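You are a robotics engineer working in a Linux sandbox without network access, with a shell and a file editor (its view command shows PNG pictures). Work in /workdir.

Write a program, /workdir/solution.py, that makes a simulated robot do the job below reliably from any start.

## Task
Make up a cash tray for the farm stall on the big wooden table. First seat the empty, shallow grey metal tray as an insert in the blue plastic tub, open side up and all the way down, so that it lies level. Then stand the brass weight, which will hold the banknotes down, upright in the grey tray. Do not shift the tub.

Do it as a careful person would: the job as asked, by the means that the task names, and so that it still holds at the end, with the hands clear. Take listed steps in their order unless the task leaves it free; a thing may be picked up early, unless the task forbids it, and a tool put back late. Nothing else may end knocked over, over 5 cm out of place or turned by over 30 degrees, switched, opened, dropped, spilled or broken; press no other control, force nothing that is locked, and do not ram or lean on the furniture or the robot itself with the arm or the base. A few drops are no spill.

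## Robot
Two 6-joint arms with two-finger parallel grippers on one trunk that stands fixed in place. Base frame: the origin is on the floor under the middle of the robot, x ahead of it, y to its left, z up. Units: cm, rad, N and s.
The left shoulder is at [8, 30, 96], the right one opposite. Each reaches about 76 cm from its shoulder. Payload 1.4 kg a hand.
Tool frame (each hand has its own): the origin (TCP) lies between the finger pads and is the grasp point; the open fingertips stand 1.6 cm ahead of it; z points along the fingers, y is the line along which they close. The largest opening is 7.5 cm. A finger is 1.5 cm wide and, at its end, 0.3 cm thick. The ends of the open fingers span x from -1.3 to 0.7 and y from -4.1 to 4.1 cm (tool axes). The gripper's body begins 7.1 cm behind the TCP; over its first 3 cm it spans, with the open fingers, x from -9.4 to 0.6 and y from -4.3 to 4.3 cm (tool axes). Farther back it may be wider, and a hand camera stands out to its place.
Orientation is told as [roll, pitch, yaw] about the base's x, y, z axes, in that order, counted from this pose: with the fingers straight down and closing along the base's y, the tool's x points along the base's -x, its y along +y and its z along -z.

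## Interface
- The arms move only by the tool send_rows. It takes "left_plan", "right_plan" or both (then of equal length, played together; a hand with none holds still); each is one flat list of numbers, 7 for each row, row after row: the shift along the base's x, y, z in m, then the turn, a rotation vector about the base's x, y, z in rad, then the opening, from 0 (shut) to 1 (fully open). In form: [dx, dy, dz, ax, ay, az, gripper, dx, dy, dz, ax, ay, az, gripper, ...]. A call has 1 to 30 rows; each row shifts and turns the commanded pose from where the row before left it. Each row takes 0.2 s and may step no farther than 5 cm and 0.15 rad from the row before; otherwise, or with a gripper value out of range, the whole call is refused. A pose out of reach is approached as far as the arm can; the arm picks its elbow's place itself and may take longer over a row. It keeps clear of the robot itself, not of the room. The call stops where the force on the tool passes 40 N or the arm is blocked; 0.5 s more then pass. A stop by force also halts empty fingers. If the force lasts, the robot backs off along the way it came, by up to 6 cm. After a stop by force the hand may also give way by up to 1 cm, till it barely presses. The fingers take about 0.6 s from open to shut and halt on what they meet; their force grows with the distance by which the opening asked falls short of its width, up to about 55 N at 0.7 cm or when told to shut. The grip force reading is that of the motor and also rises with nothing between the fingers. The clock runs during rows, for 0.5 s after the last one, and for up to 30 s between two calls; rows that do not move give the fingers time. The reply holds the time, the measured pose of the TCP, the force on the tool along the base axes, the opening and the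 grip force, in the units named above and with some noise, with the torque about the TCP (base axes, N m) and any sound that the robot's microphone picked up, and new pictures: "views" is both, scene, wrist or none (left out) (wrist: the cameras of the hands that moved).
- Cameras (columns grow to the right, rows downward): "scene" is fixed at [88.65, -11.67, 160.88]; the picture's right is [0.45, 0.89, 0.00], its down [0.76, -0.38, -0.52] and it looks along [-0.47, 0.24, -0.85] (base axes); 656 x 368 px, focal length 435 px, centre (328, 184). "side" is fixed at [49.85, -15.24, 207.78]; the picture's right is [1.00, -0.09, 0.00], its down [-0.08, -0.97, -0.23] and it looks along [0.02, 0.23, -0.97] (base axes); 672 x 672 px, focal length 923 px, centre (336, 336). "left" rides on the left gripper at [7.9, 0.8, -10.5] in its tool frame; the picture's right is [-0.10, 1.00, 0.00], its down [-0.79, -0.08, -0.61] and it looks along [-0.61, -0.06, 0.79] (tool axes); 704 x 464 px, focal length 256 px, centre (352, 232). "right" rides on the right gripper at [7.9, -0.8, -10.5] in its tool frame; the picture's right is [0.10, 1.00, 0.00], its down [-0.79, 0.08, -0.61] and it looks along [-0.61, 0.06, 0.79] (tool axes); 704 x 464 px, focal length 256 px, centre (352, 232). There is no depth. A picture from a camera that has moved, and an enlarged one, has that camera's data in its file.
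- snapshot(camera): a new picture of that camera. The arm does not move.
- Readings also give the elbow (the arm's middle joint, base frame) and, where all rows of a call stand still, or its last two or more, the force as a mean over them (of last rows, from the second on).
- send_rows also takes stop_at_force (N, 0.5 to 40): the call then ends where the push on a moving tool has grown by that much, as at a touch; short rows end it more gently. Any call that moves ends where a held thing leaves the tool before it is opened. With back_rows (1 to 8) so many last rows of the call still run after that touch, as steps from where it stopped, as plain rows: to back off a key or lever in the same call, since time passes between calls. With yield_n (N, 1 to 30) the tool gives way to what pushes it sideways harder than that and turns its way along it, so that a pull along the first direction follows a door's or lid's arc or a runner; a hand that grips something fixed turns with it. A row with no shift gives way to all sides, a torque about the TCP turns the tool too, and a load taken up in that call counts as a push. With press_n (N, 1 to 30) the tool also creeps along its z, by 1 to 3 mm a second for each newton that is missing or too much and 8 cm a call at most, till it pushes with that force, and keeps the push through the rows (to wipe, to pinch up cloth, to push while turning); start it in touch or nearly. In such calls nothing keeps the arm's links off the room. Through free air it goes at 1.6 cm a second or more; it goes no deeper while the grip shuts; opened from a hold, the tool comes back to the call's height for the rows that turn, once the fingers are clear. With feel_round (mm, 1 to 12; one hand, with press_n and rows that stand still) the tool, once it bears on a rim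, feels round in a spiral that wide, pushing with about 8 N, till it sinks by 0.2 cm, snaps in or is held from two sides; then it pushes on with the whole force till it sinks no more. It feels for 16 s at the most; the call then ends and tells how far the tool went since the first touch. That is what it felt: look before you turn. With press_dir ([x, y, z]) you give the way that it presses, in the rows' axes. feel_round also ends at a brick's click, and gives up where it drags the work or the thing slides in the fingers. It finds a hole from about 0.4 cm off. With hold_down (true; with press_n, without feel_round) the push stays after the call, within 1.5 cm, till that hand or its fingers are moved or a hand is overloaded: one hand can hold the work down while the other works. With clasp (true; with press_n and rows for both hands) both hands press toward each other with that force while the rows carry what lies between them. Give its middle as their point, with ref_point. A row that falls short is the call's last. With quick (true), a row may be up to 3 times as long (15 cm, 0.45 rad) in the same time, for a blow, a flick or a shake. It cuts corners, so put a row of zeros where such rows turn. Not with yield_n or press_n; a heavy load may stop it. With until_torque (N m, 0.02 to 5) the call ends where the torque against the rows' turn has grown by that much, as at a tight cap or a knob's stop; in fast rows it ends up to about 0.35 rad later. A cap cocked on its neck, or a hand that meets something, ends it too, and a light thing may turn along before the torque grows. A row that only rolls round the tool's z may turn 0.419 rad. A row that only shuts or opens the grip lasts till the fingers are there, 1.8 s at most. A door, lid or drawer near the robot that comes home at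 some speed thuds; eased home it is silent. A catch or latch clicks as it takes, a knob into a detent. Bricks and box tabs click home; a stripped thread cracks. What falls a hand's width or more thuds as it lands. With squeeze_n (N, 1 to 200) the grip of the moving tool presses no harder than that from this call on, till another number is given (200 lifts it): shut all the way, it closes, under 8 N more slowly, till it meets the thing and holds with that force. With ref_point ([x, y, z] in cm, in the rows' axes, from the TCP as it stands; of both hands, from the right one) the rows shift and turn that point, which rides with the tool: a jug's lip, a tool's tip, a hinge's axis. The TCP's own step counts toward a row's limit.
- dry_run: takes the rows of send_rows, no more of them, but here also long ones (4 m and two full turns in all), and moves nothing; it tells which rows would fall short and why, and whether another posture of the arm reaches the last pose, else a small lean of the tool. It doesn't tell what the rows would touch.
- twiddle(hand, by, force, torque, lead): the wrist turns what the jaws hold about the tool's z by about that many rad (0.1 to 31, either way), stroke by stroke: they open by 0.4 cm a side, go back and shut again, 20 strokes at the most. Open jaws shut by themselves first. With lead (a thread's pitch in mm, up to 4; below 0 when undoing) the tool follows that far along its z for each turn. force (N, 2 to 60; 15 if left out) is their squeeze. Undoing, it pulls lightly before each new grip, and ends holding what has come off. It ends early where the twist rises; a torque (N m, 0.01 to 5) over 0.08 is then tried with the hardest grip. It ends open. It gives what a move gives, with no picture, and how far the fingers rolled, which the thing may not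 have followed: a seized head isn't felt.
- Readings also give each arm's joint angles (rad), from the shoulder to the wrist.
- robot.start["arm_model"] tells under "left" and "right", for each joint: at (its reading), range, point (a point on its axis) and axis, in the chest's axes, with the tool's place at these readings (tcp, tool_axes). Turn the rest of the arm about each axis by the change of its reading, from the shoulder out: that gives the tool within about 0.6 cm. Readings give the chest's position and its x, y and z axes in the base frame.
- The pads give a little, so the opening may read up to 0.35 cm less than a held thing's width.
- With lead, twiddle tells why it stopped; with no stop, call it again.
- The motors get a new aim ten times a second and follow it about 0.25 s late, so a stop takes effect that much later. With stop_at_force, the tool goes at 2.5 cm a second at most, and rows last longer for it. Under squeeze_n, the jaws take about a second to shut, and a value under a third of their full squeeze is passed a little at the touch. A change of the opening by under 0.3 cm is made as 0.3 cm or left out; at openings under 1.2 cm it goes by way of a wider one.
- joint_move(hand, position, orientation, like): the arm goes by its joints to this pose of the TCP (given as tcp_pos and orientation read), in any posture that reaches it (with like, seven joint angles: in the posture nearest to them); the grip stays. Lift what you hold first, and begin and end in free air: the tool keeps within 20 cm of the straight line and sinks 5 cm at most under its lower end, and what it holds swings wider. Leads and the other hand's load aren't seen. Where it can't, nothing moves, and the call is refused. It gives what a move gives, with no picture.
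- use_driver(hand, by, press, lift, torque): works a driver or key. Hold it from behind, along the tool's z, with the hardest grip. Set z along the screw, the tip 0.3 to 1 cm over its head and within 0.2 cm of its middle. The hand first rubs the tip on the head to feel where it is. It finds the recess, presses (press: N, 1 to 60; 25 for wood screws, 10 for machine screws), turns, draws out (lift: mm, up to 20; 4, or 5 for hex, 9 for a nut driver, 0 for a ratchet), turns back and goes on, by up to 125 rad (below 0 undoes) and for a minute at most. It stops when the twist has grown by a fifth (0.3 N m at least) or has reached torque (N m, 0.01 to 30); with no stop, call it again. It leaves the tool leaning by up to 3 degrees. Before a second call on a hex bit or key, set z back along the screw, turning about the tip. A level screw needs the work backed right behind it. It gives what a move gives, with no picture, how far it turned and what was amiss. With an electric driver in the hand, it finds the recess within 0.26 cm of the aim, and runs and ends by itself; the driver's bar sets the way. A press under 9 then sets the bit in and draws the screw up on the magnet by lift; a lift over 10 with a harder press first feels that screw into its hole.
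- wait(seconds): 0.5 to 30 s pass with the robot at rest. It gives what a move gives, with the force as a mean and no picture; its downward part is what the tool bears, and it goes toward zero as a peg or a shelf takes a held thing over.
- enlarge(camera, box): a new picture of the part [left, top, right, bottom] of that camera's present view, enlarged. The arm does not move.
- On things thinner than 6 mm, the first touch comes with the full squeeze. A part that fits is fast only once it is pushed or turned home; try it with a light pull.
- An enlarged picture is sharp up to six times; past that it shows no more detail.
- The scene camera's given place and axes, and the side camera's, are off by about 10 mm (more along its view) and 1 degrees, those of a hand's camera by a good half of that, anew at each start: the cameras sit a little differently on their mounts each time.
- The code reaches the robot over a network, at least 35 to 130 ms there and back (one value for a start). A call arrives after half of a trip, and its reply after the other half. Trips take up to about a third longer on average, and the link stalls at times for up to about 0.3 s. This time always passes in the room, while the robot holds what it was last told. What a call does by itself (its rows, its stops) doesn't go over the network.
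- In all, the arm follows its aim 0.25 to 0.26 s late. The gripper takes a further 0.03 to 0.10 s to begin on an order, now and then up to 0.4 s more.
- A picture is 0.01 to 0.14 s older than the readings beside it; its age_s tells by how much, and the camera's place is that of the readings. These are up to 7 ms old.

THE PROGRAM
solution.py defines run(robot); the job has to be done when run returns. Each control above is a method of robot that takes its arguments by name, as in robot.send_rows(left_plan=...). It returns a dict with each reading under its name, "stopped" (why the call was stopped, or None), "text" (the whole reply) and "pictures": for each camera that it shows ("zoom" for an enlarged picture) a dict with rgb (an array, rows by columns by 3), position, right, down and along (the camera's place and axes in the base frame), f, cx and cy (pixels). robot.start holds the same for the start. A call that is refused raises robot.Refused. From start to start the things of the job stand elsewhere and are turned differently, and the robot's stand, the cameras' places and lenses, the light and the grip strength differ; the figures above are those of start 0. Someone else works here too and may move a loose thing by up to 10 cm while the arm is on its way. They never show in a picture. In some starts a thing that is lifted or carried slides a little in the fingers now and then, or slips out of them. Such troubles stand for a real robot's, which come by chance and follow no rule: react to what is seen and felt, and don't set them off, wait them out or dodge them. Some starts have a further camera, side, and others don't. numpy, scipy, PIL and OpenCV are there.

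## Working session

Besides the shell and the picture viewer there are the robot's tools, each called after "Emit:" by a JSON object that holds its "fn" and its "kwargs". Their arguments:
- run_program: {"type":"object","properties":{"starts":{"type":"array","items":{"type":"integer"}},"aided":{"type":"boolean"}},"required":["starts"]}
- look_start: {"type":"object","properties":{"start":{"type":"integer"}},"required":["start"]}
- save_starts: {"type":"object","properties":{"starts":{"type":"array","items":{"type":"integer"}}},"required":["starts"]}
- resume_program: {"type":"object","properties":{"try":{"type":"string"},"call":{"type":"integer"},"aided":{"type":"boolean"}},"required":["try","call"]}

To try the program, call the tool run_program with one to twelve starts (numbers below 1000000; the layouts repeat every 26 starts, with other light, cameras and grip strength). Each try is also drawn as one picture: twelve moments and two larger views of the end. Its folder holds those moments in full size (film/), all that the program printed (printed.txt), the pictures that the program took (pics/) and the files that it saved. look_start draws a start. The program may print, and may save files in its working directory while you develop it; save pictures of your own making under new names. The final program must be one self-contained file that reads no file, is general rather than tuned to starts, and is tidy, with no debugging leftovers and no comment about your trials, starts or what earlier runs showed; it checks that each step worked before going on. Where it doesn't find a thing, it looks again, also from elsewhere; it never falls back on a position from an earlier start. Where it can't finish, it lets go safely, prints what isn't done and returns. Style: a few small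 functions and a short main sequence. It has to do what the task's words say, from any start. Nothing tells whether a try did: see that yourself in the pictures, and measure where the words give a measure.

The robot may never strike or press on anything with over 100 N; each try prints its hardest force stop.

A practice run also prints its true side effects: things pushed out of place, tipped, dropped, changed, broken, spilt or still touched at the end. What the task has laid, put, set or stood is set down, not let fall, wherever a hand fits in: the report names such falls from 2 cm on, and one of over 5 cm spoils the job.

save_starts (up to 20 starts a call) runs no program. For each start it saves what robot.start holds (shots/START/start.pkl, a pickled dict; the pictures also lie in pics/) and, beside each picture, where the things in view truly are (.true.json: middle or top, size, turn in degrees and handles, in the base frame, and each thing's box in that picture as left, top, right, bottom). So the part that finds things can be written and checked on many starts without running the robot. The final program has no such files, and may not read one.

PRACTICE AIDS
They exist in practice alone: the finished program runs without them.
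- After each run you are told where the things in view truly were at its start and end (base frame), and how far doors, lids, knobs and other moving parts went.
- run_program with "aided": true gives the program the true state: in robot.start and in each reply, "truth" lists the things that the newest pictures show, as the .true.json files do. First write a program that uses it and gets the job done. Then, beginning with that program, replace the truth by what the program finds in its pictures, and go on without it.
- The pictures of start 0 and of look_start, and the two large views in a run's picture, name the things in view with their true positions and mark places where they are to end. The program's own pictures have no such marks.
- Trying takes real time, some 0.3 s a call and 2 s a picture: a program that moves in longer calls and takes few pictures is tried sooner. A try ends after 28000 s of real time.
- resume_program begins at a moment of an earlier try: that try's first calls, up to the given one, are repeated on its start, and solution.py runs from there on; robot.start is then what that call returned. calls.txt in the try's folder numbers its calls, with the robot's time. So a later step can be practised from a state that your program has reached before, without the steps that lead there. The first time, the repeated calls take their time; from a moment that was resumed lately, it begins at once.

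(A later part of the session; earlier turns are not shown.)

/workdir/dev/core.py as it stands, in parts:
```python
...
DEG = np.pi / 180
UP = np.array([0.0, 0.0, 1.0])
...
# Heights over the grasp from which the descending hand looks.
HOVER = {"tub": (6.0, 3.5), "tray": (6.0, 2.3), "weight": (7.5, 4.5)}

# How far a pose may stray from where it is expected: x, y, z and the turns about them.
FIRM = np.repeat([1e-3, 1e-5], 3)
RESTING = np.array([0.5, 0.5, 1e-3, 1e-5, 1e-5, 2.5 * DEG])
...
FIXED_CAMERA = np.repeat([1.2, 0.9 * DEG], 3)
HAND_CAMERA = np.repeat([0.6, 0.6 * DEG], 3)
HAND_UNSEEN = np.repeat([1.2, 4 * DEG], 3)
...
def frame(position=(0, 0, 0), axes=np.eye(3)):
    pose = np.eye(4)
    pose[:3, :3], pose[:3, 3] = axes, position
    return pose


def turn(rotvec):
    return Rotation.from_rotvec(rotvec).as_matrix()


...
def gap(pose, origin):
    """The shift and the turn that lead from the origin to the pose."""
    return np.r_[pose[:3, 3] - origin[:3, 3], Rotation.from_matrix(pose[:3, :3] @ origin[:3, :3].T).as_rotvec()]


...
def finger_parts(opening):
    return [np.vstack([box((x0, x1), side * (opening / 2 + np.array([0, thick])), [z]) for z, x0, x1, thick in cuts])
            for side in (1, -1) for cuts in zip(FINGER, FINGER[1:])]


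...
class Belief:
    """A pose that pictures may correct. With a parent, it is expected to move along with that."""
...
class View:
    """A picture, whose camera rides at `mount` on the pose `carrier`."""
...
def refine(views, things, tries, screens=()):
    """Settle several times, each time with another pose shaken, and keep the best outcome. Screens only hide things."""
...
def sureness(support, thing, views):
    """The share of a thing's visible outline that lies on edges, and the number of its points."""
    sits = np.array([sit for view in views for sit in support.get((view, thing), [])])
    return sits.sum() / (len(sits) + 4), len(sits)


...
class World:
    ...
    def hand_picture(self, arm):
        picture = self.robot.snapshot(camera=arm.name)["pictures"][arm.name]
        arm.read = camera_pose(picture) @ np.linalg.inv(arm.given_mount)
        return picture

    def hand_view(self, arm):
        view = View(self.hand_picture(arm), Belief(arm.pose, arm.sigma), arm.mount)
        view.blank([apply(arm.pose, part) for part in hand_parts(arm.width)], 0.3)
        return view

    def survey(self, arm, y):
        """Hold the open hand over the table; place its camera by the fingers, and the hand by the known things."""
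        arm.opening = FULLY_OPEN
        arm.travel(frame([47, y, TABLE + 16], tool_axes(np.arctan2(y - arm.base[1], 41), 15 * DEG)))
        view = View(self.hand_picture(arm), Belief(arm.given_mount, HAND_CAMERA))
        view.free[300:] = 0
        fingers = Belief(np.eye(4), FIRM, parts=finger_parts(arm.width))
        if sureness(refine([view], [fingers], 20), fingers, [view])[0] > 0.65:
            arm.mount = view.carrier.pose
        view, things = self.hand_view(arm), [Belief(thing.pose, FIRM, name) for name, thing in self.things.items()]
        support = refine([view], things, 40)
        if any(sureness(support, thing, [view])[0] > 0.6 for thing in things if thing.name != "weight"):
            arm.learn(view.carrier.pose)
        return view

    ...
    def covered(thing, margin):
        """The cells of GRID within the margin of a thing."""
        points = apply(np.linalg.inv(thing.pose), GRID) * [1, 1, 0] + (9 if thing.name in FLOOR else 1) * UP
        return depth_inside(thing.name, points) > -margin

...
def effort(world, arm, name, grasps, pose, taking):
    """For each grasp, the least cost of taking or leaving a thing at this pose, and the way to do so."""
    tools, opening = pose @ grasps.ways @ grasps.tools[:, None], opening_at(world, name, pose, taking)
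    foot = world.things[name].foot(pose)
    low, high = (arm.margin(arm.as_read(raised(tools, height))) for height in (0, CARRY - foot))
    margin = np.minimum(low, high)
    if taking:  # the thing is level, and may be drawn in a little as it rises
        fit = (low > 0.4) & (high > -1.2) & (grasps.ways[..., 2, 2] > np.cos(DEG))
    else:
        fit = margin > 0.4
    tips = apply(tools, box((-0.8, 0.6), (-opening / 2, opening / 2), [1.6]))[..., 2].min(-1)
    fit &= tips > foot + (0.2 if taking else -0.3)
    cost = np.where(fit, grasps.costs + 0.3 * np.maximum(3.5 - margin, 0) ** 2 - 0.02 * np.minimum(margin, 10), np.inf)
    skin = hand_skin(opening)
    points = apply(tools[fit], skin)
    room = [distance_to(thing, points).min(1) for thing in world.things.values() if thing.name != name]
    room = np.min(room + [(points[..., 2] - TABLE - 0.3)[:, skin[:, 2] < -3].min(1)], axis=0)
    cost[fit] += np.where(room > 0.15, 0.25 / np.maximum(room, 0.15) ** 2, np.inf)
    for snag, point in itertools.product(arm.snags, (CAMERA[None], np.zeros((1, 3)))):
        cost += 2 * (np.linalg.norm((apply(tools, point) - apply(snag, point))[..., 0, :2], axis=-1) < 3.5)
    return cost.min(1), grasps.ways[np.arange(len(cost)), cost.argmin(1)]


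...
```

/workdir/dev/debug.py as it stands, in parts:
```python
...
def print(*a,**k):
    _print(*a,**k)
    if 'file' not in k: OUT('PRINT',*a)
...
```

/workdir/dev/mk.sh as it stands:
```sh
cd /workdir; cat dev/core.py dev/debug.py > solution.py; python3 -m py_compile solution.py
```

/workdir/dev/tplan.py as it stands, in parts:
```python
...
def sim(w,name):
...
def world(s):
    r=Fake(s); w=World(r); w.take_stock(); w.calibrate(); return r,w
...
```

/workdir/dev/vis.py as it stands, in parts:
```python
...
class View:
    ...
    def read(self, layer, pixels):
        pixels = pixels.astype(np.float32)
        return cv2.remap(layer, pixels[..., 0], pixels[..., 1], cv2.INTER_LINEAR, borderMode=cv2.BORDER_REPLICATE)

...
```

View /workdir/m.png

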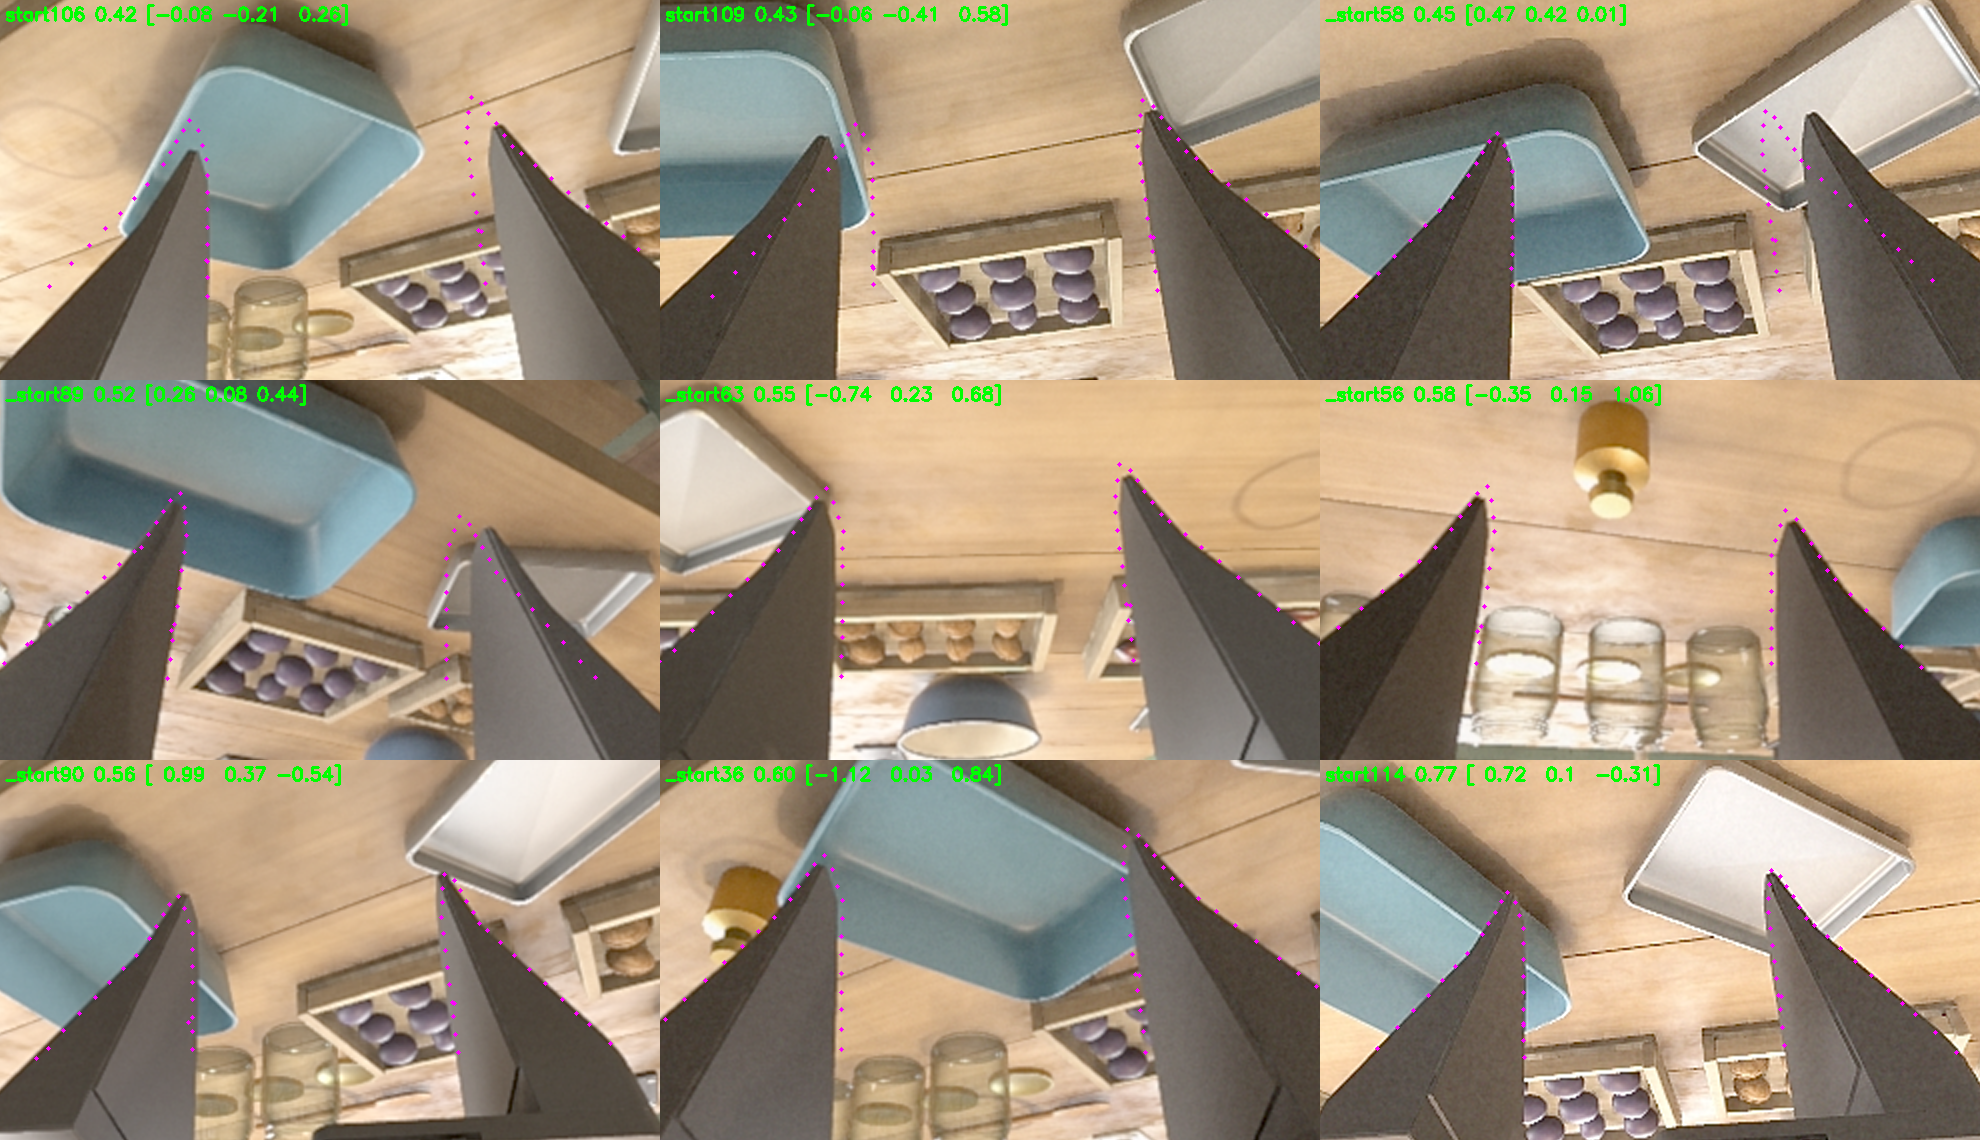

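```bash
cd /workdir/dev; cat > tfing3.py <<'E'
from tfing import *
X=pickle.load(open('fingpics.pkl','rb'))
def fit2(a):
    x,sig,tries=a
    d,i,n,p,gm,w=x
    view=View(p,Belief(np.eye(4),np.r_[sig,[0.6*DEG]*3])); view.free[300:]=0
    f=Belief(np.linalg.inv(gm),FIRM,parts=finger_parts(w)); s=sureness(refine([view],[f],tries),f,[view])
    return d,i,n,round(float(s[0]),2),s[1],gap(view.carrier.pose,np.eye(4))
if __name__=='__main__':
  for sig,tries in(([0.6,0.6,1.8],20),([0.8,0.8,2.5],40)):
    with mp.Pool(2) as P: R=P.map(fit2,[(x,sig,tries) for x in X])
    print(sig,len(R),np.percentile([r[3] for r in R],[0,5,25,50,75,95]))
    G=np.array([r[5] for r in R]); print('std',G[:,:3].std(0).round(2),'mean',G[:,:3].mean(0).round(2),'max',abs(G[:,:3]).max(0).round(2))
    for r in sorted(R,key=lambda r:r[3])[:6]: print('  ',r[:5],r[5][:3].round(2),np.degrees(r[5][3:]).round(1))
    for k in sorted({(r[0],r[2]) for r in R}):
        Q=[r for r in R if (r[0],r[2])==k]
        if len(Q)>1: print('     ',k,[(r[3],r[5][:3].round(2).tolist()) for r in Q])
E
timeout 570 python3 tfing3.py
```

```text
[0.6, 0.6, 1.8] 121 [0.64 0.75 0.77 0.79 0.81 0.83]
std [0.3  0.33 0.84] mean [-0.01 -0.09  0.56] max [0.79 0.73 2.23]
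   ('../runs/022_start89', 22, 'right', 0.64, 47) [-0.15 -0.56  1.25] [ 0.1 -0.   0. ]
   ('../runs/015_start63', 16, 'left', 0.72, 50) [ 0.32 -0.04  1.51] [ 0.1  0.1 -0. ]
   ('../runs/022_start106', 15, 'left', 0.72, 45) [-0.47 -0.7   1.27] [ 0.2 -0.1  0. ]
   ('../runs/011_start29', 12, 'left', 0.74, 49) [-0.79 -0.7   0.06] [ 0.2 -0.1  0.1]
   ('../runs/019_start35', 11, 'left', 0.74, 51) [ 0.38 -0.02  0.78] [0.1 0.1 0. ]
   ('../runs/015_start63', 20, 'left', 0.74, 49) [ 0.32 -0.08  1.59] [ 0.1  0.1 -0. ]
      ('../runs/011_start26', 'left') [(0.78, [0.19, -0.33, 1.36]), (0.78, [0.19, -0.31, 1.3])]
      ('../runs/015_start56', 'right') [(0.82, [0.11, -0.55, 1.61]), (0.77, [0.12, -0.49, 1.48]), (0.8, [0.11, -0.54, 1.58])]
      ('../runs/015_start58', 'left') [(0.79, [-0.14, -0.49, 1.66]), (0.75, [-0.14, -0.48, 1.66]), (0.77, [-0.14, -0.46, 1.59])]
      ('../runs/015_start63', 'left') [(0.77, [0.32, -0.09, 1.63]), (0.72, [0.32, -0.04, 1.51]), (0.74, [0.32, -0.08, 1.59])]
      ('../runs/015_start79', 'right') [(0.77, [-0.33, -0.13, 1.53]), (0.76, [-0.32, -0.1, 1.45])]
      ('../runs/019_start36', 'left') [(0.79, [0.12, 0.14, 1.91]), (0.75, [0.13, 0.16, 1.86]), (0.8, [0.12, 0.12, 1.93])]
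      ('../runs/022_start106', 'left') [(0.78, [-0.47, -0.73, 1.34]), (0.72, [-0.47, -0.7, 1.27]), (0.77, [-0.47, -0.73, 1.35])]
      ('../runs/022_start89', 'right') [(0.77, [-0.16, -0.69, 1.52]), (0.64, [-0.15, -0.56, 1.25]), (0.77, [-0.17, -0.69, 1.55])]
      ('../runs/022_start90', 'left') [(0.75, [0.27, -0.32, -1.59]), (0.76, [0.26, -0.31, -1.62]), (0.77, [0.26, -0.33, -1.55])]
      ('../runs/024_start109', 'left') [(0.79, [-0.02, -0.54, 2.23]), (0.75, [0.0, -0.51, 2.12]), (0.78, [-0.01, -0.53, 2.2])]
      ('../runs/024_start115', 'left') [(0.79, [0.02, -0.62, -0.97]), (0.75, [0.02, -0.59, -1.07])]
[0.8, 0.8, 2.5] 121 [0.72 0.75 0.78 0.79 0.81 0.82]
std [0.31 0.35 0.86] mean [-0.01 -0.09  0.57] max [0.81 0.77 2.25]
   ('../runs/015_start63', 16, 'left', 0.72, 50) [ 0.33 -0.04  1.53] [ 0.1  0.1 -0. ]
   ('../runs/019_start35', 11, 'left', 0.74, 51) [ 0.39 -0.03  0.79] [0.1 0.1 0. ]
   ('../runs/015_start63', 20, 'left', 0.74, 49) [ 0.33 -0.09  1.61] [0.1 0.1 0. ]
   ('../runs/022_start89', 22, 'right', 0.74, 45) [-0.17 -0.68  1.51] [ 0.1 -0.  -0. ]
   ('../runs/019_start36', 16, 'left', 0.75, 51) [0.13 0.16 1.87] [0.1 0.  0. ]
   ('../runs/022_start106', 15, 'left', 0.75, 44) [-0.48 -0.74  1.33] [ 0.1 -0.   0. ]
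      ('../runs/011_start26', 'left') [(0.8, [0.19, -0.37, 1.42]), (0.78, [0.19, -0.33, 1.33])]
      ('../runs/015_start56', 'right') [(0.82, [0.11, -0.57, 1.64]), (0.77, [0.12, -0.52, 1.51]), (0.8, [0.11, -0.56, 1.61])]
      ('../runs/015_start58', 'left') [(0.79, [-0.15, -0.51, 1.69]), (0.76, [-0.15, -0.51, 1.71]), (0.78, [-0.15, -0.48, 1.63])]
      ('../runs/015_start63', 'left') [(0.77, [0.33, -0.1, 1.65]), (0.72, [0.33, -0.04, 1.53]), (0.74, [0.33, -0.09, 1.61])]
      ('../runs/015_start79', 'right') [(0.77, [-0.34, -0.15, 1.56]), (0.76, [-0.33, -0.11, 1.48])]
      ('../runs/019_start36', 'left') [(0.79, [0.13, 0.14, 1.92]), (0.75, [0.13, 0.16, 1.87]), (0.8, [0.12, 0.12, 1.94])]
      ('../runs/022_start106', 'left') [(0.78, [-0.48, -0.77, 1.36]), (0.75, [-0.48, -0.74, 1.33]), (0.78, [-0.48, -0.77, 1.39])]
      ('../runs/022_start89', 'right') [(0.8, [-0.16, -0.72, 1.56]), (0.74, [-0.17, -0.68, 1.51]), (0.79, [-0.18, -0.72, 1.6])]
      ('../runs/022_start90', 'left') [(0.75, [0.28, -0.33, -1.6]), (0.76, [0.27, -0.32, -1.62]), (0.77, [0.28, -0.31, -1.61])]
      ('../runs/024_start109', 'left') [(0.79, [-0.02, -0.57, 2.25]), (0.79, [-0.0, -0.54, 2.2]), (0.77, [-0.01, -0.56, 2.23])]
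      ('../runs/024_start115', 'left') [(0.8, [0.02, -0.65, -0.96]), (0.75, [0.02, -0.61, -1.07])]
```

```bash
cd /workdir; cp dev/core.py dev/core_024.py; python3 - <<'E'
s=open('dev/core.py').read()
s=s.replace("HAND_CAMERA = np.repeat([0.6, 0.6 * DEG], 3)","HAND_CAMERA = np.array([0.8, 0.8, 2.5, 0.6 * DEG, 0.6 * DEG, 0.6 * DEG])  # in its own axes: most along its view")
old=s[s.index("        view = View(self.hand_picture(arm), Belief(arm.given_mount, HAND_CAMERA))"):s.index("        view, things = self.hand_view(arm), [Belief(thing.pose, FIRM, name)")]
new='''        view = View(self.hand_picture(arm), Belief(np.eye(4), HAND_CAMERA))
        view.free[300:] = 0
        fingers = Belief(np.linalg.inv(arm.given_mount), FIRM, parts=finger_parts(arm.width))
        if sureness(refine([view], [fingers], 40), fingers, [view])[0] > 0.65:
            arm.mount = arm.given_mount @ view.carrier.pose
'''
s=s.replace(old,new); open('dev/core.py','w').write(s)
E
diff dev/core_024.py dev/core.py; cd dev; cat > tforce.py <<'E'
import glob,os
from rep import *
for d in sorted(glob.glob('../runs/0[12]*')):
    if int(d[8:11]) not in (11,15,19,22,24) or not os.path.exists(d+'/log.pkl'): continue
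    st,log,looks=pickle.load(open(d+'/log.pkl','rb'))
    for i,(k,kw,rep) in enumerate(log):
        if k!='send_rows': continue
        a='left' if 'left_plan' in kw else 'right'
        F,T,w=np.array(rep[a+'_force']),np.array(rep[a+'_wrist_torque']),rep[a+'_opening']
        if 0.1<w<0.6 and (np.linalg.norm(F)>21 or np.linalg.norm(T)>0.7):
            print(d[8:],i,rep[a+'_tcp_pos'],F,T,rep[a+'_joint angles'][3:5],rep['stopped'])
E
timeout 550 python3 tforce.py
```

```text
61c61
< HAND_CAMERA = np.repeat([0.6, 0.6 * DEG], 3)
---
> HAND_CAMERA = np.array([0.8, 0.8, 2.5, 0.6 * DEG, 0.6 * DEG, 0.6 * DEG])  # in its own axes: most along its view
645c645
<         view = View(self.hand_picture(arm), Belief(arm.given_mount, HAND_CAMERA))
---
>         view = View(self.hand_picture(arm), Belief(np.eye(4), HAND_CAMERA))
647,649c647,649
<         fingers = Belief(np.eye(4), FIRM, parts=finger_parts(arm.width))
<         if sureness(refine([view], [fingers], 20), fingers, [view])[0] > 0.65:
<             arm.mount = view.carrier.pose
---
>         fingers = Belief(np.linalg.inv(arm.given_mount), FIRM, parts=finger_parts(arm.width))
>         if sureness(refine([view], [fingers], 40), fingers, [view])[0] > 0.65:
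>             arm.mount = arm.given_mount @ view.carrier.pose
024_start114 68 [54.37, 0.49, 92.76] [ 0.4  1.  -2.6] [-0.56 -0.67 -0.11] [0.367, 1.222] None
024_start114 69 [53.03, 1.25, 89.73] [-20.8  13.1 -12.5] [-0.96 -1.26  0.02] [0.468, 1.216] None
```

```bash
cd /workdir; cat dev/trand.py; grep -h "^PLAN tray" runs/0{11,15,22,24}*/out.txt | grep "cpu.*r=" | sed -E 's/.*tcp (\[[^]]*\]).*m=([0-9.]+) ->.*cpu [0-9.]+ (.*)/\3 tcp \1 m0=\2/' | sort -t= -k4 -n | head -24
```

```text
from tplan import *
rng=np.random.default_rng(int(sys.argv[1])); mode=sys.argv[2]; N=int(sys.argv[3])
def fits(w,n):
    t=w.things[n]; c=w.covered(t,0.0)
    if (w.bare[c]==0).mean()>0.03: return False
    return not any((c&w.covered(o,0.8)).any() for o in w.things.values() if o is not t)
yawof=lambda T:np.arctan2(T[1,0],T[0,0])
for s in range(int(sys.argv[1])%2,13,2):
    r,w=world(s); P={n:t.pose for n,t in w.things.items()}
    edge=GRID[:,0,0][(w.bare[:,110:180].mean(1)>0.8).argmax()]
    print('layout',s,'edge',edge,flush=True)
    for k in range(N):
        for _ in range(2000):
            for n in P: w.things[n].pose=P[n]
            if mode=='move':
                for n in('tray','weight'):
                    a=rng.uniform(0,7); d=rng.uniform(4,10)
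                    w.things[n].pose=frame(P[n][:3,3]+[d*np.cos(a),d*np.sin(a),0],turn((yawof(P[n])+rng.uniform(-.3,.3))*UP))
            else:
                y=rng.uniform(-14,14)
                w.things['tub'].pose=frame([rng.uniform(54,65),y,80],turn(rng.uniform(0,7)*UP))
                w.things['tray'].pose=frame([rng.uniform(50,68),y+rng.uniform(18,34),80],turn(rng.uniform(0,7)*UP))
                w.things['weight'].pose=frame([rng.uniform(47,66),y-rng.uniform(15,35),80])
            if all(fits(w,n) for n in P): break
        else: continue
        d={n:(t.pose[:2,3].round().tolist(),round(yawof(t.pose)/DEG)%180) for n,t in w.things.items()}
        a=sim(w,'tray'); b=sim(w,'weight') if 'FAIL' not in a[-1] else ['-']
        bad='FAIL' in a[-1]+b[-1]
        print('BAD' if bad else 'ok',len(a),len(b),d if bad else '',(a,b) if bad else '',flush=True)
r=64.5 yaw,lean,tilt=[37 44 1] m=2.4 tcp [7.5 -0.0 1.9] m0=11.9
r=55.0 yaw,lean,tilt=[56 39 -1] m=4.0 tcp [7.4 0.1 2.1] m0=17.9
r=55.3 yaw,lean,tilt=[57 41 0] m=4.1 tcp [7.2 0.0 2.2] m0=18.1
r=53.3 yaw,lean,tilt=[-36 18 -0] m=4.2 tcp [-7.3 -0.1 2.6] m0=6.1
r=52.4 yaw,lean,tilt=[56 34 -1] m=4.5 tcp [7.3 -0.1 2.8] m0=5.3
r=56.1 yaw,lean,tilt=[17 31 0] m=4.5 tcp [7.3 0.2 2.3] m0=4.7
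r=56.1 yaw,lean,tilt=[-13 29 0] m=4.6 tcp [-7.3 -0.1 2.3] m0=5.2
r=56.6 yaw,lean,tilt=[55 45 -1] m=4.6 tcp [6.9 0.0 1.9] m0=0.3
r=53.4 yaw,lean,tilt=[58 35 -1] m=4.7 tcp [7.2 -0.1 2.0] m0=6.6
r=55.7 yaw,lean,tilt=[55 40 -0] m=4.7 tcp [7.3 0.1 2.1] m0=18.3
r=49.7 yaw,lean,tilt=[-73 35 0] m=4.8 tcp [-7.2 -0.1 2.3] m0=8.8
r=54.0 yaw,lean,tilt=[-8 24 1] m=4.8 tcp [-7.4 -0.0 2.5] m0=3.7
r=54.0 yaw,lean,tilt=[58 30 0] m=4.8 tcp [7.3 0.2 2.2] m0=8.7
r=55.7 yaw,lean,tilt=[54 42 -0] m=4.8 tcp [7.4 -0.1 2.3] m0=9.5
r=57.4 yaw,lean,tilt=[30 38 -1] m=4.8 tcp [7.2 -0.2 2.3] m0=4.2
r=55.4 yaw,lean,tilt=[55 40 -0] m=4.9 tcp [7.3 0.2 2.1] m0=1.0
r=55.8 yaw,lean,tilt=[57 41 -1] m=4.9 tcp [-7.3 -0.0 2.2] m0=13.5
r=51.3 yaw,lean,tilt=[-61 25 1] m=5.0 tcp [-7.2 -0.1 2.2] m0=7.2
r=57.6 yaw,lean,tilt=[30 39 -0] m=5.0 tcp [7.2 -0.1 2.5] m0=4.4
r=52.6 yaw,lean,tilt=[-38 20 0] m=5.1 tcp [-7.3 -0.0 2.5] m0=6.5
r=55.0 yaw,lean,tilt=[4 25 -1] m=5.1 tcp [7.4 0.0 2.1] m0=3.7
r=49.3 yaw,lean,tilt=[-73 41 0] m=5.2 tcp [-7.1 -0.2 2.2] m0=10.4
r=55.9 yaw,lean,tilt=[-14 31 -0] m=5.4 tcp [-7.3 -0.2 2.2] m0=5.1
r=50.8 yaw,lean,tilt=[-62 30 1] m=5.5 tcp [-7.2 0.0 2.3] m0=12.4
```

```bash
cd /workdir; python3 - <<'E'
s=open('dev/core.py').read()
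s=s.replace('''HOVER = {"tub": (6.0, 3.5), "tray": (6.0, 2.3), "weight": (7.5, 4.5)}
''','''HOVER = {"tub": (6.0, 3.5), "tray": (6.0, 2.3), "weight": (7.5, 4.5)}
# The reach that an arm should have to spare. A pinched tray may roll, which the wrist has to make up for.
SPARE = {"tub": 3.5, "tray": 5.0, "weight": 3.5}
''')
s=s.replace('''    cost = np.where(fit, grasps.costs + 0.3 * np.maximum(3.5 - margin, 0) ** 2 - 0.02 * np.minimum(margin, 10), np.inf)
''','''    strain = 0.3 * np.maximum(SPARE[name] - margin, 0) ** 2 - 0.02 * np.minimum(margin, 10)
    cost = np.where(fit, grasps.costs + strain, np.inf)
''')
open('dev/core.py','w').write(s)
E
cat > dev/tspare.py <<'E'
from tplan import *
rng=np.random.default_rng(0)
yawof=lambda T:np.arctan2(T[1,0],T[0,0])
def fits(w,n):
    t=w.things[n]; c=w.covered(t,0.0)
    if (w.bare[c]==0).mean()>0.03: return False
    return not any((c&w.covered(o,0.8)).any() for o in w.things.values() if o is not t)
for s in range(int(sys.argv[1]),13,2):
    r,w=world(s); P={n:t.pose for n,t in w.things.items()}
    for k in range(3):
        for _ in range(2000 if k else 0):
            a=rng.uniform(0,7); d=rng.uniform(4,10)
            w.things['tray'].pose=frame(P['tray'][:3,3]+[d*np.cos(a),d*np.sin(a),0],turn((yawof(P['tray'])+rng.uniform(-.3,.3))*UP))
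            if fits(w,'tray'): break
        T=w.things['tray'].pose; o=[]
        for sp in(3.5,5.0):
            core.SPARE['tray']=sp; w.things['tray'].pose=T; o.append([x[:x.rfind('(')] for x in sim(w,'tray')])
        w.things['tray'].pose=P['tray']
        if o[0]!=o[1]:
            print(s,k)
            for x in o:
                for i,l in enumerate(x): print('    ' if i==0 else '      +',l)
        else: print(s,k,'same',len(o[0]))
E
(python3 dev/tspare.py 0 > /tmp/a.txt 2>&1 &) ; timeout 560 python3 dev/tspare.py 1 > /tmp/b.txt 2>&1; sleep 15; cat /tmp/a.txt /tmp/b.txt | cut -c1-170
```

```text
1 0
     left r=52.6 yaw=-12 lean=25 m=6.0 room=10.6 -> left r=52.5 yaw=-10 lean=25 m=6.0 room=0.9 at [56. 10.] tcp [-7.4  0.   2.2] 
     left r=52.6 yaw=-12 lean=30 m=8.0 room=10.7 -> left r=52.5 yaw=-10 lean=30 m=8.1 room=0.8 at [56. 10.] tcp [-7.4  0.   2.2] 
1 1
     left r=48.9 yaw=-23 lean=25 m=9.2 room=5.5 -> left r=52.5 yaw=-10 lean=25 m=6.0 room=0.9 at [56. 10.] tcp [-7.4  0.   2.2] 
     left r=48.9 yaw=-23 lean=30 m=11.1 room=5.7 -> left r=52.5 yaw=-10 lean=30 m=8.1 room=0.8 at [56. 10.] tcp [-7.4  0.   2.2] 
1 2
     left r=48.8 yaw=-3 lean=25 m=9.8 room=4.0 -> left r=52.5 yaw=-10 lean=25 m=6.0 room=0.9 at [56. 10.] tcp [-7.4  0.   2.2] 
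     left r=48.8 yaw=-3 lean=30 m=12.0 room=4.0 -> left r=52.5 yaw=-10 lean=30 m=8.1 room=0.8 at [56. 10.] tcp [-7.4  0.   2.2] 
3 0
     left r=51.9 yaw=-38 lean=25 m=5.5 room=7.4 -> left r=51.3 yaw=11 lean=25 m=7.3 room=8.5 at [56. 36.] tcp [-7.4  0.   2.2] 
      + left r=50.5 yaw=-5 lean=35 m=12.4 room=22.8 -> left r=53.0 yaw=58 lean=35 m=4.7 room=0.7 at [59.  4.] tcp [7.4 0.  2.2] 
     left r=51.9 yaw=-38 lean=30 m=7.1 room=7.9 -> left r=48.9 yaw=-5 lean=30 m=11.8 room=6.2 at [56. 33.] tcp [-7.4  0.   2.2] 
      + left r=52.3 yaw=-21 lean=40 m=11.8 room=20.1 -> left r=53.0 yaw=58 lean=40 m=5.7 room=0.6 at [59.  4.] tcp [7.4 0.  2.1] 
3 1
     left r=63.1 yaw=24 lean=50 m=4.5 room=15.8 -> left r=54.4 yaw=-28 lean=50 m=12.5 room=18.4 at [58. 33.] tcp [0.  5.4 2. ] 
      + left r=45.4 yaw=63 lean=35 m=11.1 room=10.4 -> left r=53.0 yaw=58 lean=35 m=4.7 room=0.7 at [59.  4.] tcp [-7.4  0.   2.2] 
     left r=63.1 yaw=24 lean=50 m=4.5 room=15.8 -> left r=54.9 yaw=-32 lean=50 m=11.5 room=21.4 at [58. 36.] tcp [0.  5.4 2. ] 
      + left r=45.9 yaw=59 lean=40 m=12.2 room=12.5 -> left r=53.0 yaw=58 lean=40 m=5.7 room=0.6 at [59.  4.] tcp [-7.4  0.   2.1] 
3 2
     left r=56.8 yaw=-28 lean=35 m=4.9 room=8.1 -> left r=51.3 yaw=11 lean=35 m=11.4 room=8.6 at [56. 36.] tcp [-7.4  0.   2.2] 
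      + left r=50.5 yaw=-5 lean=35 m=12.4 room=22.8 -> left r=53.0 yaw=58 lean=35 m=4.7 room=0.7 at [59.  4.] tcp [7.4 0.  2.2] 
     left r=56.8 yaw=-28 lean=40 m=6.7 room=8.2 -> left r=49.3 yaw=-2 lean=40 m=15.7 room=4.1 at [56. 30.] tcp [-7.4  0.   2.1] 
      + left r=51.8 yaw=-18 lean=40 m=12.6 room=17.3 -> left r=53.0 yaw=58 lean=40 m=5.7 room=0.6 at [59.  4.] tcp [7.4 0.  2.1] 
5 0
     left r=52.0 yaw=-0 lean=25 m=6.7 room=23.4 -> left r=52.2 yaw=6 lean=25 m=6.4 room=0.9 at [54.  6.] tcp [7.4 0.  2.2] 
     left r=52.0 yaw=-0 lean=30 m=8.8 room=23.2 -> left r=52.2 yaw=6 lean=30 m=8.5 room=0.8 at [54.  6.] tcp [7.4 0.  2.2] 
5 1
     left r=57.9 yaw=-6 lean=35 m=5.1 room=30.7 -> left r=52.2 yaw=6 lean=35 m=10.6 room=0.7 at [54.  6.] tcp [7.4 0.  2.2] 
     left r=57.9 yaw=-6 lean=40 m=7.1 room=30.6 -> left r=52.2 yaw=6 lean=40 m=12.7 room=0.6 at [54.  6.] tcp [7.4 0.  2.1] 
5 2
     left r=53.0 yaw=-23 lean=25 m=5.2 room=30.0 -> left r=52.2 yaw=6 lean=25 m=6.4 room=0.9 at [54.  6.] tcp [7.4 0.  2.2] 
     left r=53.0 yaw=-23 lean=30 m=7.1 room=29.9 -> left r=52.2 yaw=6 lean=30 m=8.5 room=0.8 at [54.  6.] tcp [7.4 0.  2.2] 
7 0
     left r=44.1 yaw=-7 lean=40 m=20.6 room=19.5 -> left r=54.5 yaw=55 lean=40 m=4.8 room=0.6 at [59. -0.] tcp [7.4 0.  2.1] 
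     left r=44.1 yaw=-7 lean=45 m=22.7 room=19.8 -> left r=54.5 yaw=55 lean=45 m=5.9 room=0.4 at [59. -0.] tcp [7.4 0.  2.1] 
7 1
     left r=49.4 yaw=-8 lean=40 m=15.4 room=23.9 -> left r=54.5 yaw=55 lean=40 m=4.8 room=0.6 at [59. -0.] tcp [7.4 0.  2.1] 
     left r=49.4 yaw=-8 lean=45 m=17.4 room=24.0 -> left r=54.5 yaw=55 lean=45 m=5.9 room=0.4 at [59. -0.] tcp [7.4 0.  2.1] 
7 2
     left r=50.7 yaw=-6 lean=40 m=14.2 room=22.0 -> left r=54.5 yaw=55 lean=40 m=4.8 room=0.6 at [59. -0.] tcp [7.4 0.  2.1] 
     left r=50.7 yaw=-6 lean=45 m=16.2 room=22.1 -> left r=54.5 yaw=55 lean=45 m=5.9 room=0.4 at [59. -0.] tcp [7.4 0.  2.1] 
9 0
     left r=48.6 yaw=-12 lean=25 m=9.8 room=5.5 -> left r=49.5 yaw=-61 lean=25 m=5.6 room=0.9 at [55.  2.] tcp [-7.4  0.   2.2] 
     left r=48.6 yaw=-12 lean=30 m=11.9 room=5.7 -> left r=49.5 yaw=-61 lean=30 m=6.6 room=0.8 at [55.  2.] tcp [-7.4  0.   2.2] 
9 1 same 1
9 2 same 1
11 0
     left r=53.1 yaw=35 lean=35 m=7.9 room=17.6 -> left r=57.0 yaw=4 lean=35 m=6.0 room=14.8 at [60.  9.] tcp [7.4 0.  2.2] 
      + right r=61.6 yaw=-41 lean=45 m=2.0 room=1.1 -> right r=54.9 yaw=-10 lean=45 m=11.9 room=0.4 at [ 60. -12.] tcp [-7.4  0.   2.1] 
     left r=53.1 yaw=35 lean=50 m=12.8 room=18.1 -> left r=64.2 yaw=36 lean=50 m=2.6 room=0.4 at [ 60. -13.] tcp [7.4 0.  2. ] 
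11 1 same 1
11 2 same 1
```

```bash
cd /workdir; python3 - <<'E'
s=open('dev/core.py').read()
s=s.replace('''# The reach that an arm should have to spare. A pinched tray may roll, which the wrist has to make up for.
SPARE = {"tub": 3.5, "tray": 5.0, "weight": 3.5}
''','')
s=s.replace('''    strain = 0.3 * np.maximum(SPARE[name] - margin, 0) ** 2 - 0.02 * np.minimum(margin, 10)
    cost = np.where(fit, grasps.costs + strain, np.inf)
''','''    cost = np.where(fit, grasps.costs + 0.3 * np.maximum(3.5 - margin, 0) ** 2 - 0.02 * np.minimum(margin, 10), np.inf)
''')
open('dev/core.py','w').write(s)
E
diff dev/core_024.py dev/core.py; awk 'length>120' dev/core.py | wc -l; sh dev/mk.sh; python3 -m py_compile solution.py
```

```text
61c61
< HAND_CAMERA = np.repeat([0.6, 0.6 * DEG], 3)
---
> HAND_CAMERA = np.array([0.8, 0.8, 2.5, 0.6 * DEG, 0.6 * DEG, 0.6 * DEG])  # in its own axes: most along its view
645c645
<         view = View(self.hand_picture(arm), Belief(arm.given_mount, HAND_CAMERA))
---
>         view = View(self.hand_picture(arm), Belief(np.eye(4), HAND_CAMERA))
647,649c647,649
<         fingers = Belief(np.eye(4), FIRM, parts=finger_parts(arm.width))
<         if sureness(refine([view], [fingers], 20), fingers, [view])[0] > 0.65:
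<             arm.mount = view.carrier.pose
---
>         fingers = Belief(np.linalg.inv(arm.given_mount), FIRM, parts=finger_parts(arm.width))
>         if sureness(refine([view], [fingers], 40), fingers, [view])[0] > 0.65:
>             arm.mount = arm.given_mount @ view.carrier.pose
0
```

Emit:
{"fn": "run_program", "kwargs": {"starts": [109,106,58,131,132,133,134,135,136,137,138,139], "aided": true}}

```text
start 109: the program ran to its end; ended at 249 s after 236 calls; force stops 0; side effects: none; picture: runs/025_start109/film.png
truly, at the start (base frame, cm): nut catch tray middle [58.2, 38.5, 81.0], turned 18.0 degrees; blue tray top [54.4, 5.7, 80.4], turned -103.0 degrees; 500 gram weight middle [50.2, -20.4, 83.0], turned -30.0 degrees; plastic tub middle [54.4, 5.7, 82.7], turned -103.0 degrees; empty jar middle [83.0, -32.0, 85.7], turned 90.0 degrees; empty jar middle [83.0, -21.0, 85.7], turned 90.0 degrees
truly, at the end (base frame, cm): nut catch tray middle [54.4, 4.7, 81.4], turned -13.0 degrees; blue tray top [54.4, 5.7, 80.4], turned -103.0 degrees; 500 gram weight middle [54.8, 7.8, 83.8], turned 1.0 degrees
the tray is in the tub
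the weight is not seen in the fingers; looking again
the weight is in the tray

start 106: the program ran to its end; ended at 221 s after 198 calls; force stops 0; side effects: none; picture: runs/025_start106/film.png
truly, at the start (base frame, cm): nut catch tray middle [67.6, 28.7, 81.0], turned 73.0 degrees; blue tray top [59.6, 0.0, 80.4], turned -60.0 degrees; 500 gram weight middle [47.6, -18.8, 83.0], turned 108.0 degrees; plastic tub middle [59.6, 0.0, 82.7], turned -60.0 degrees
truly, at the end (base frame, cm): nut catch tray middle [59.8, -0.7, 81.4], turned 30.0 degrees; blue tray top [59.6, 0.0, 80.4], turned -60.0 degrees; 500 gram weight middle [59.8, -0.7, 83.8], turned 61.0 degrees
the tray slipped out of the fingers; looking again
the tray is in the tub
the weight is in the tray

start 58: the program ran to its end; ended at 535 s after 506 calls; force stops 0; side effects: none; picture: runs/025_start58/film.png
truly, at the start (base frame, cm): nut catch tray middle [62.6, 32.5, 81.0], turned 30.0 degrees; blue tray top [61.5, 9.5, 80.4], turned -89.0 degrees; 500 gram weight middle [47.3, -16.0, 83.0], turned 11.0 degrees; plastic tub middle [61.5, 9.5, 82.7], turned -89.0 degrees
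truly, at the end (base frame, cm): nut catch tray middle [61.8, 9.0, 81.4], turned 1.0 degrees; blue tray top [61.5, 9.5, 80.4], turned -89.0 degrees; 500 gram weight middle [61.9, 9.1, 83.8], turned 122.0 degrees
the tray is not where it was; looking again
the tray slipped out of the fingers; looking again
the tray is in the tub
the weight slipped out of the fingers; looking again
the weight slipped out of the fingers; looking again
the weight slipped out of the fingers; looking again
the weight slipped out of the fingers; looking again
the weight slipped out of the fingers; looking again
the weight is in the tray

start 131: the program ran to its end; ended at 181 s after 178 calls; force stops 0; side effects: none; picture: runs/025_start131/film.png
truly, at the start (base frame, cm): nut catch tray middle [59.8, 42.0, 81.0], turned 174.0 degrees; blue tray top [56.7, 7.8, 80.4], turned -129.0 degrees; 500 gram weight middle [48.1, -11.9, 83.0], turned -130.0 degrees; plastic tub middle [56.7, 7.8, 82.7], turned -129.0 degrees; empty jar middle [83.0, -26.0, 85.7], turned 90.0 degrees; empty jar middle [83.0, -37.0, 85.7], turned 90.0 degrees
truly, at the end (base frame, cm): nut catch tray middle [57.6, 8.2, 81.4], turned 141.0 degrees; blue tray top [56.8, 7.7, 80.4], turned -129.0 degrees; 500 gram weight middle [57.2, 8.3, 83.8], turned -114.0 degrees
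the tray is in the tub
the weight is in the tray

start 132: the program ran to its end; ended at 213 s after 195 calls; force stops 0; side effects: none; picture: runs/025_start132/film.png
truly, at the start (base frame, cm): nut catch tray middle [67.6, 28.7, 81.0], turned 73.0 degrees; blue tray top [59.6, 0.0, 80.4], turned -60.0 degrees; 500 gram weight middle [47.6, -18.8, 83.0], turned 108.0 degrees; plastic tub middle [59.6, 0.0, 82.7], turned -60.0 degrees
truly, at the end (base frame, cm): nut catch tray middle [60.3, -0.9, 81.4], turned 30.0 degrees; blue tray top [59.6, 0.0, 80.4], turned -60.0 degrees; 500 gram weight middle [60.4, -0.7, 83.8], turned 155.0 degrees
the tray is not where it was; looking again
the tray is in the tub
the weight is in the tray

start 133: the program ran to its end; ended at 222 s after 232 calls; force stops 0; side effects: none; picture: runs/025_start133/film.png
truly, at the start (base frame, cm): nut catch tray middle [62.5, 34.1, 81.0], turned 140.0 degrees; blue tray top [58.8, 3.9, 80.4], turned 125.0 degrees; 500 gram weight middle [55.8, -26.7, 83.0], turned -44.0 degrees; plastic tub middle [58.8, 3.9, 82.7], turned 125.0 degrees
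truly, at the end (base frame, cm): nut catch tray middle [59.4, 3.3, 81.4], turned -146.0 degrees; blue tray top [58.8, 3.9, 80.4], turned 125.0 degrees; 500 gram weight middle [59.1, 3.2, 83.8], turned -51.0 degrees
the tray is in the tub
the weight is in the tray

start 134: the program ran to its end; ended at 253 s after 245 calls; force stops 0; side effects: none; picture: runs/025_start134/film.png
truly, at the start (base frame, cm): nut catch tray middle [64.0, 44.7, 81.0], turned -123.0 degrees; blue tray top [64.9, 12.5, 80.4], turned 108.0 degrees; 500 gram weight middle [58.6, -22.7, 83.0], turned 117.0 degrees
truly, at the end (base frame, cm): nut catch tray middle [65.1, 11.8, 81.4], turned -163.0 degrees; blue tray top [64.9, 12.5, 80.4], turned 108.0 degrees; 500 gram weight middle [64.9, 11.8, 83.8], turned 177.0 degrees
the tray is in the tub
the weight is not where it was; looking again
the weight is in the tray

start 135: the program ran to its end; ended at 175 s after 166 calls; force stops 0; side effects: none; picture: runs/025_start135/film.png
truly, at the start (base frame, cm): nut catch tray middle [58.2, 38.5, 81.0], turned 18.0 degrees; blue tray top [54.4, 5.7, 80.4], turned -103.0 degrees; 500 gram weight middle [50.2, -20.4, 83.0], turned -30.0 degrees; plastic tub middle [54.4, 5.7, 82.7], turned -103.0 degrees; empty jar middle [83.0, -32.0, 85.7], turned 90.0 degrees; empty jar middle [83.0, -21.0, 85.7], turned 90.0 degrees
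truly, at the end (base frame, cm): nut catch tray middle [54.3, 4.7, 81.4], turned -13.0 degrees; blue tray top [54.4, 5.7, 80.4], turned -103.0 degrees; 500 gram weight middle [53.9, 3.1, 83.8], turned -73.0 degrees
the tray is not where it was; looking again
the tray is in the tub
the weight is in the tray

start 136: the program ran to its end; ended at 200 s after 187 calls; force stops 0; side effects: none; picture: runs/025_start136/film.png
truly, at the start (base frame, cm): nut catch tray middle [62.6, 32.5, 81.0], turned 30.0 degrees; blue tray top [61.5, 9.5, 80.4], turned -89.0 degrees; 500 gram weight middle [47.3, -16.0, 83.0], turned 11.0 degrees; plastic tub middle [61.5, 9.5, 82.7], turned -89.0 degrees
truly, at the end (base frame, cm): nut catch tray middle [61.6, 8.9, 81.4], turned 1.0 degrees; blue tray top [61.5, 9.5, 80.4], turned -89.0 degrees; 500 gram weight middle [62.0, 8.8, 83.8], turned 52.0 degrees
the tray is not where it was; looking again
the tray is in the tub
the weight is in the tray

start 137: the program ran to its end; ended at 224 s after 199 calls; force stops 0; side effects: none; picture: runs/025_start137/film.png
truly, at the start (base frame, cm): nut catch tray middle [49.9, 26.4, 81.0], turned -2.0 degrees; blue tray top [58.8, 0.2, 80.4], turned -61.0 degrees; 500 gram weight middle [56.4, -20.8, 83.0], turned 81.0 degrees; plastic tub middle [58.8, 0.2, 82.7], turned -61.0 degrees
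truly, at the end (base frame, cm): nut catch tray middle [59.1, -0.4, 81.4], turned 29.0 degrees; blue tray top [58.8, 0.2, 80.4], turned -61.0 degrees; 500 gram weight middle [59.2, -0.4, 83.8], turned 103.0 degrees
the tray is in the tub
the weight slipped out of the fingers; looking again
the weight is in the tray

start 138: the program ran to its end; ended at 360 s after 334 calls; force stops 0; side effects: none; picture: runs/025_start138/film.png
truly, at the start (base frame, cm): nut catch tray middle [55.2, 31.4, 81.0], turned 143.0 degrees; blue tray top [58.1, 10.3, 80.4], turned -6.0 degrees; 500 gram weight middle [48.5, -14.4, 83.0], turned -120.0 degrees; empty jar middle [83.0, -27.0, 85.7], turned 90.0 degrees; sauce bottle middle [82.0, -43.0, 91.1], turned 90.0 degrees
truly, at the end (base frame, cm): nut catch tray middle [58.8, 10.2, 81.4], turned 84.0 degrees; blue tray top [58.1, 10.3, 80.4], turned -6.0 degrees; 500 gram weight middle [58.6, 10.5, 83.8], turned -87.0 degrees
the tray is in the tub
the weight slipped out of the fingers; looking again
the weight is in the tray

start 139: the program ran to its end; ended at 178 s after 171 calls; force stops 0; side effects: none; picture: runs/025_start139/film.png
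truly, at the start (base frame, cm): nut catch tray middle [57.7, 26.0, 81.0], turned 155.0 degrees; blue tray top [55.4, 2.6, 80.4], turned 176.0 degrees; 500 gram weight middle [56.7, -23.7, 83.0], turned -128.0 degrees; plastic tub middle [55.4, 2.6, 82.7], turned 176.0 degrees
truly, at the end (base frame, cm): nut catch tray middle [56.0, 2.5, 81.4], turned 86.0 degrees; blue tray top [55.4, 2.6, 80.4], turned 176.0 degrees; 500 gram weight middle [56.1, 2.4, 83.8], turned -109.0 degrees
the tray is in the tub
the weight is in the tray
```

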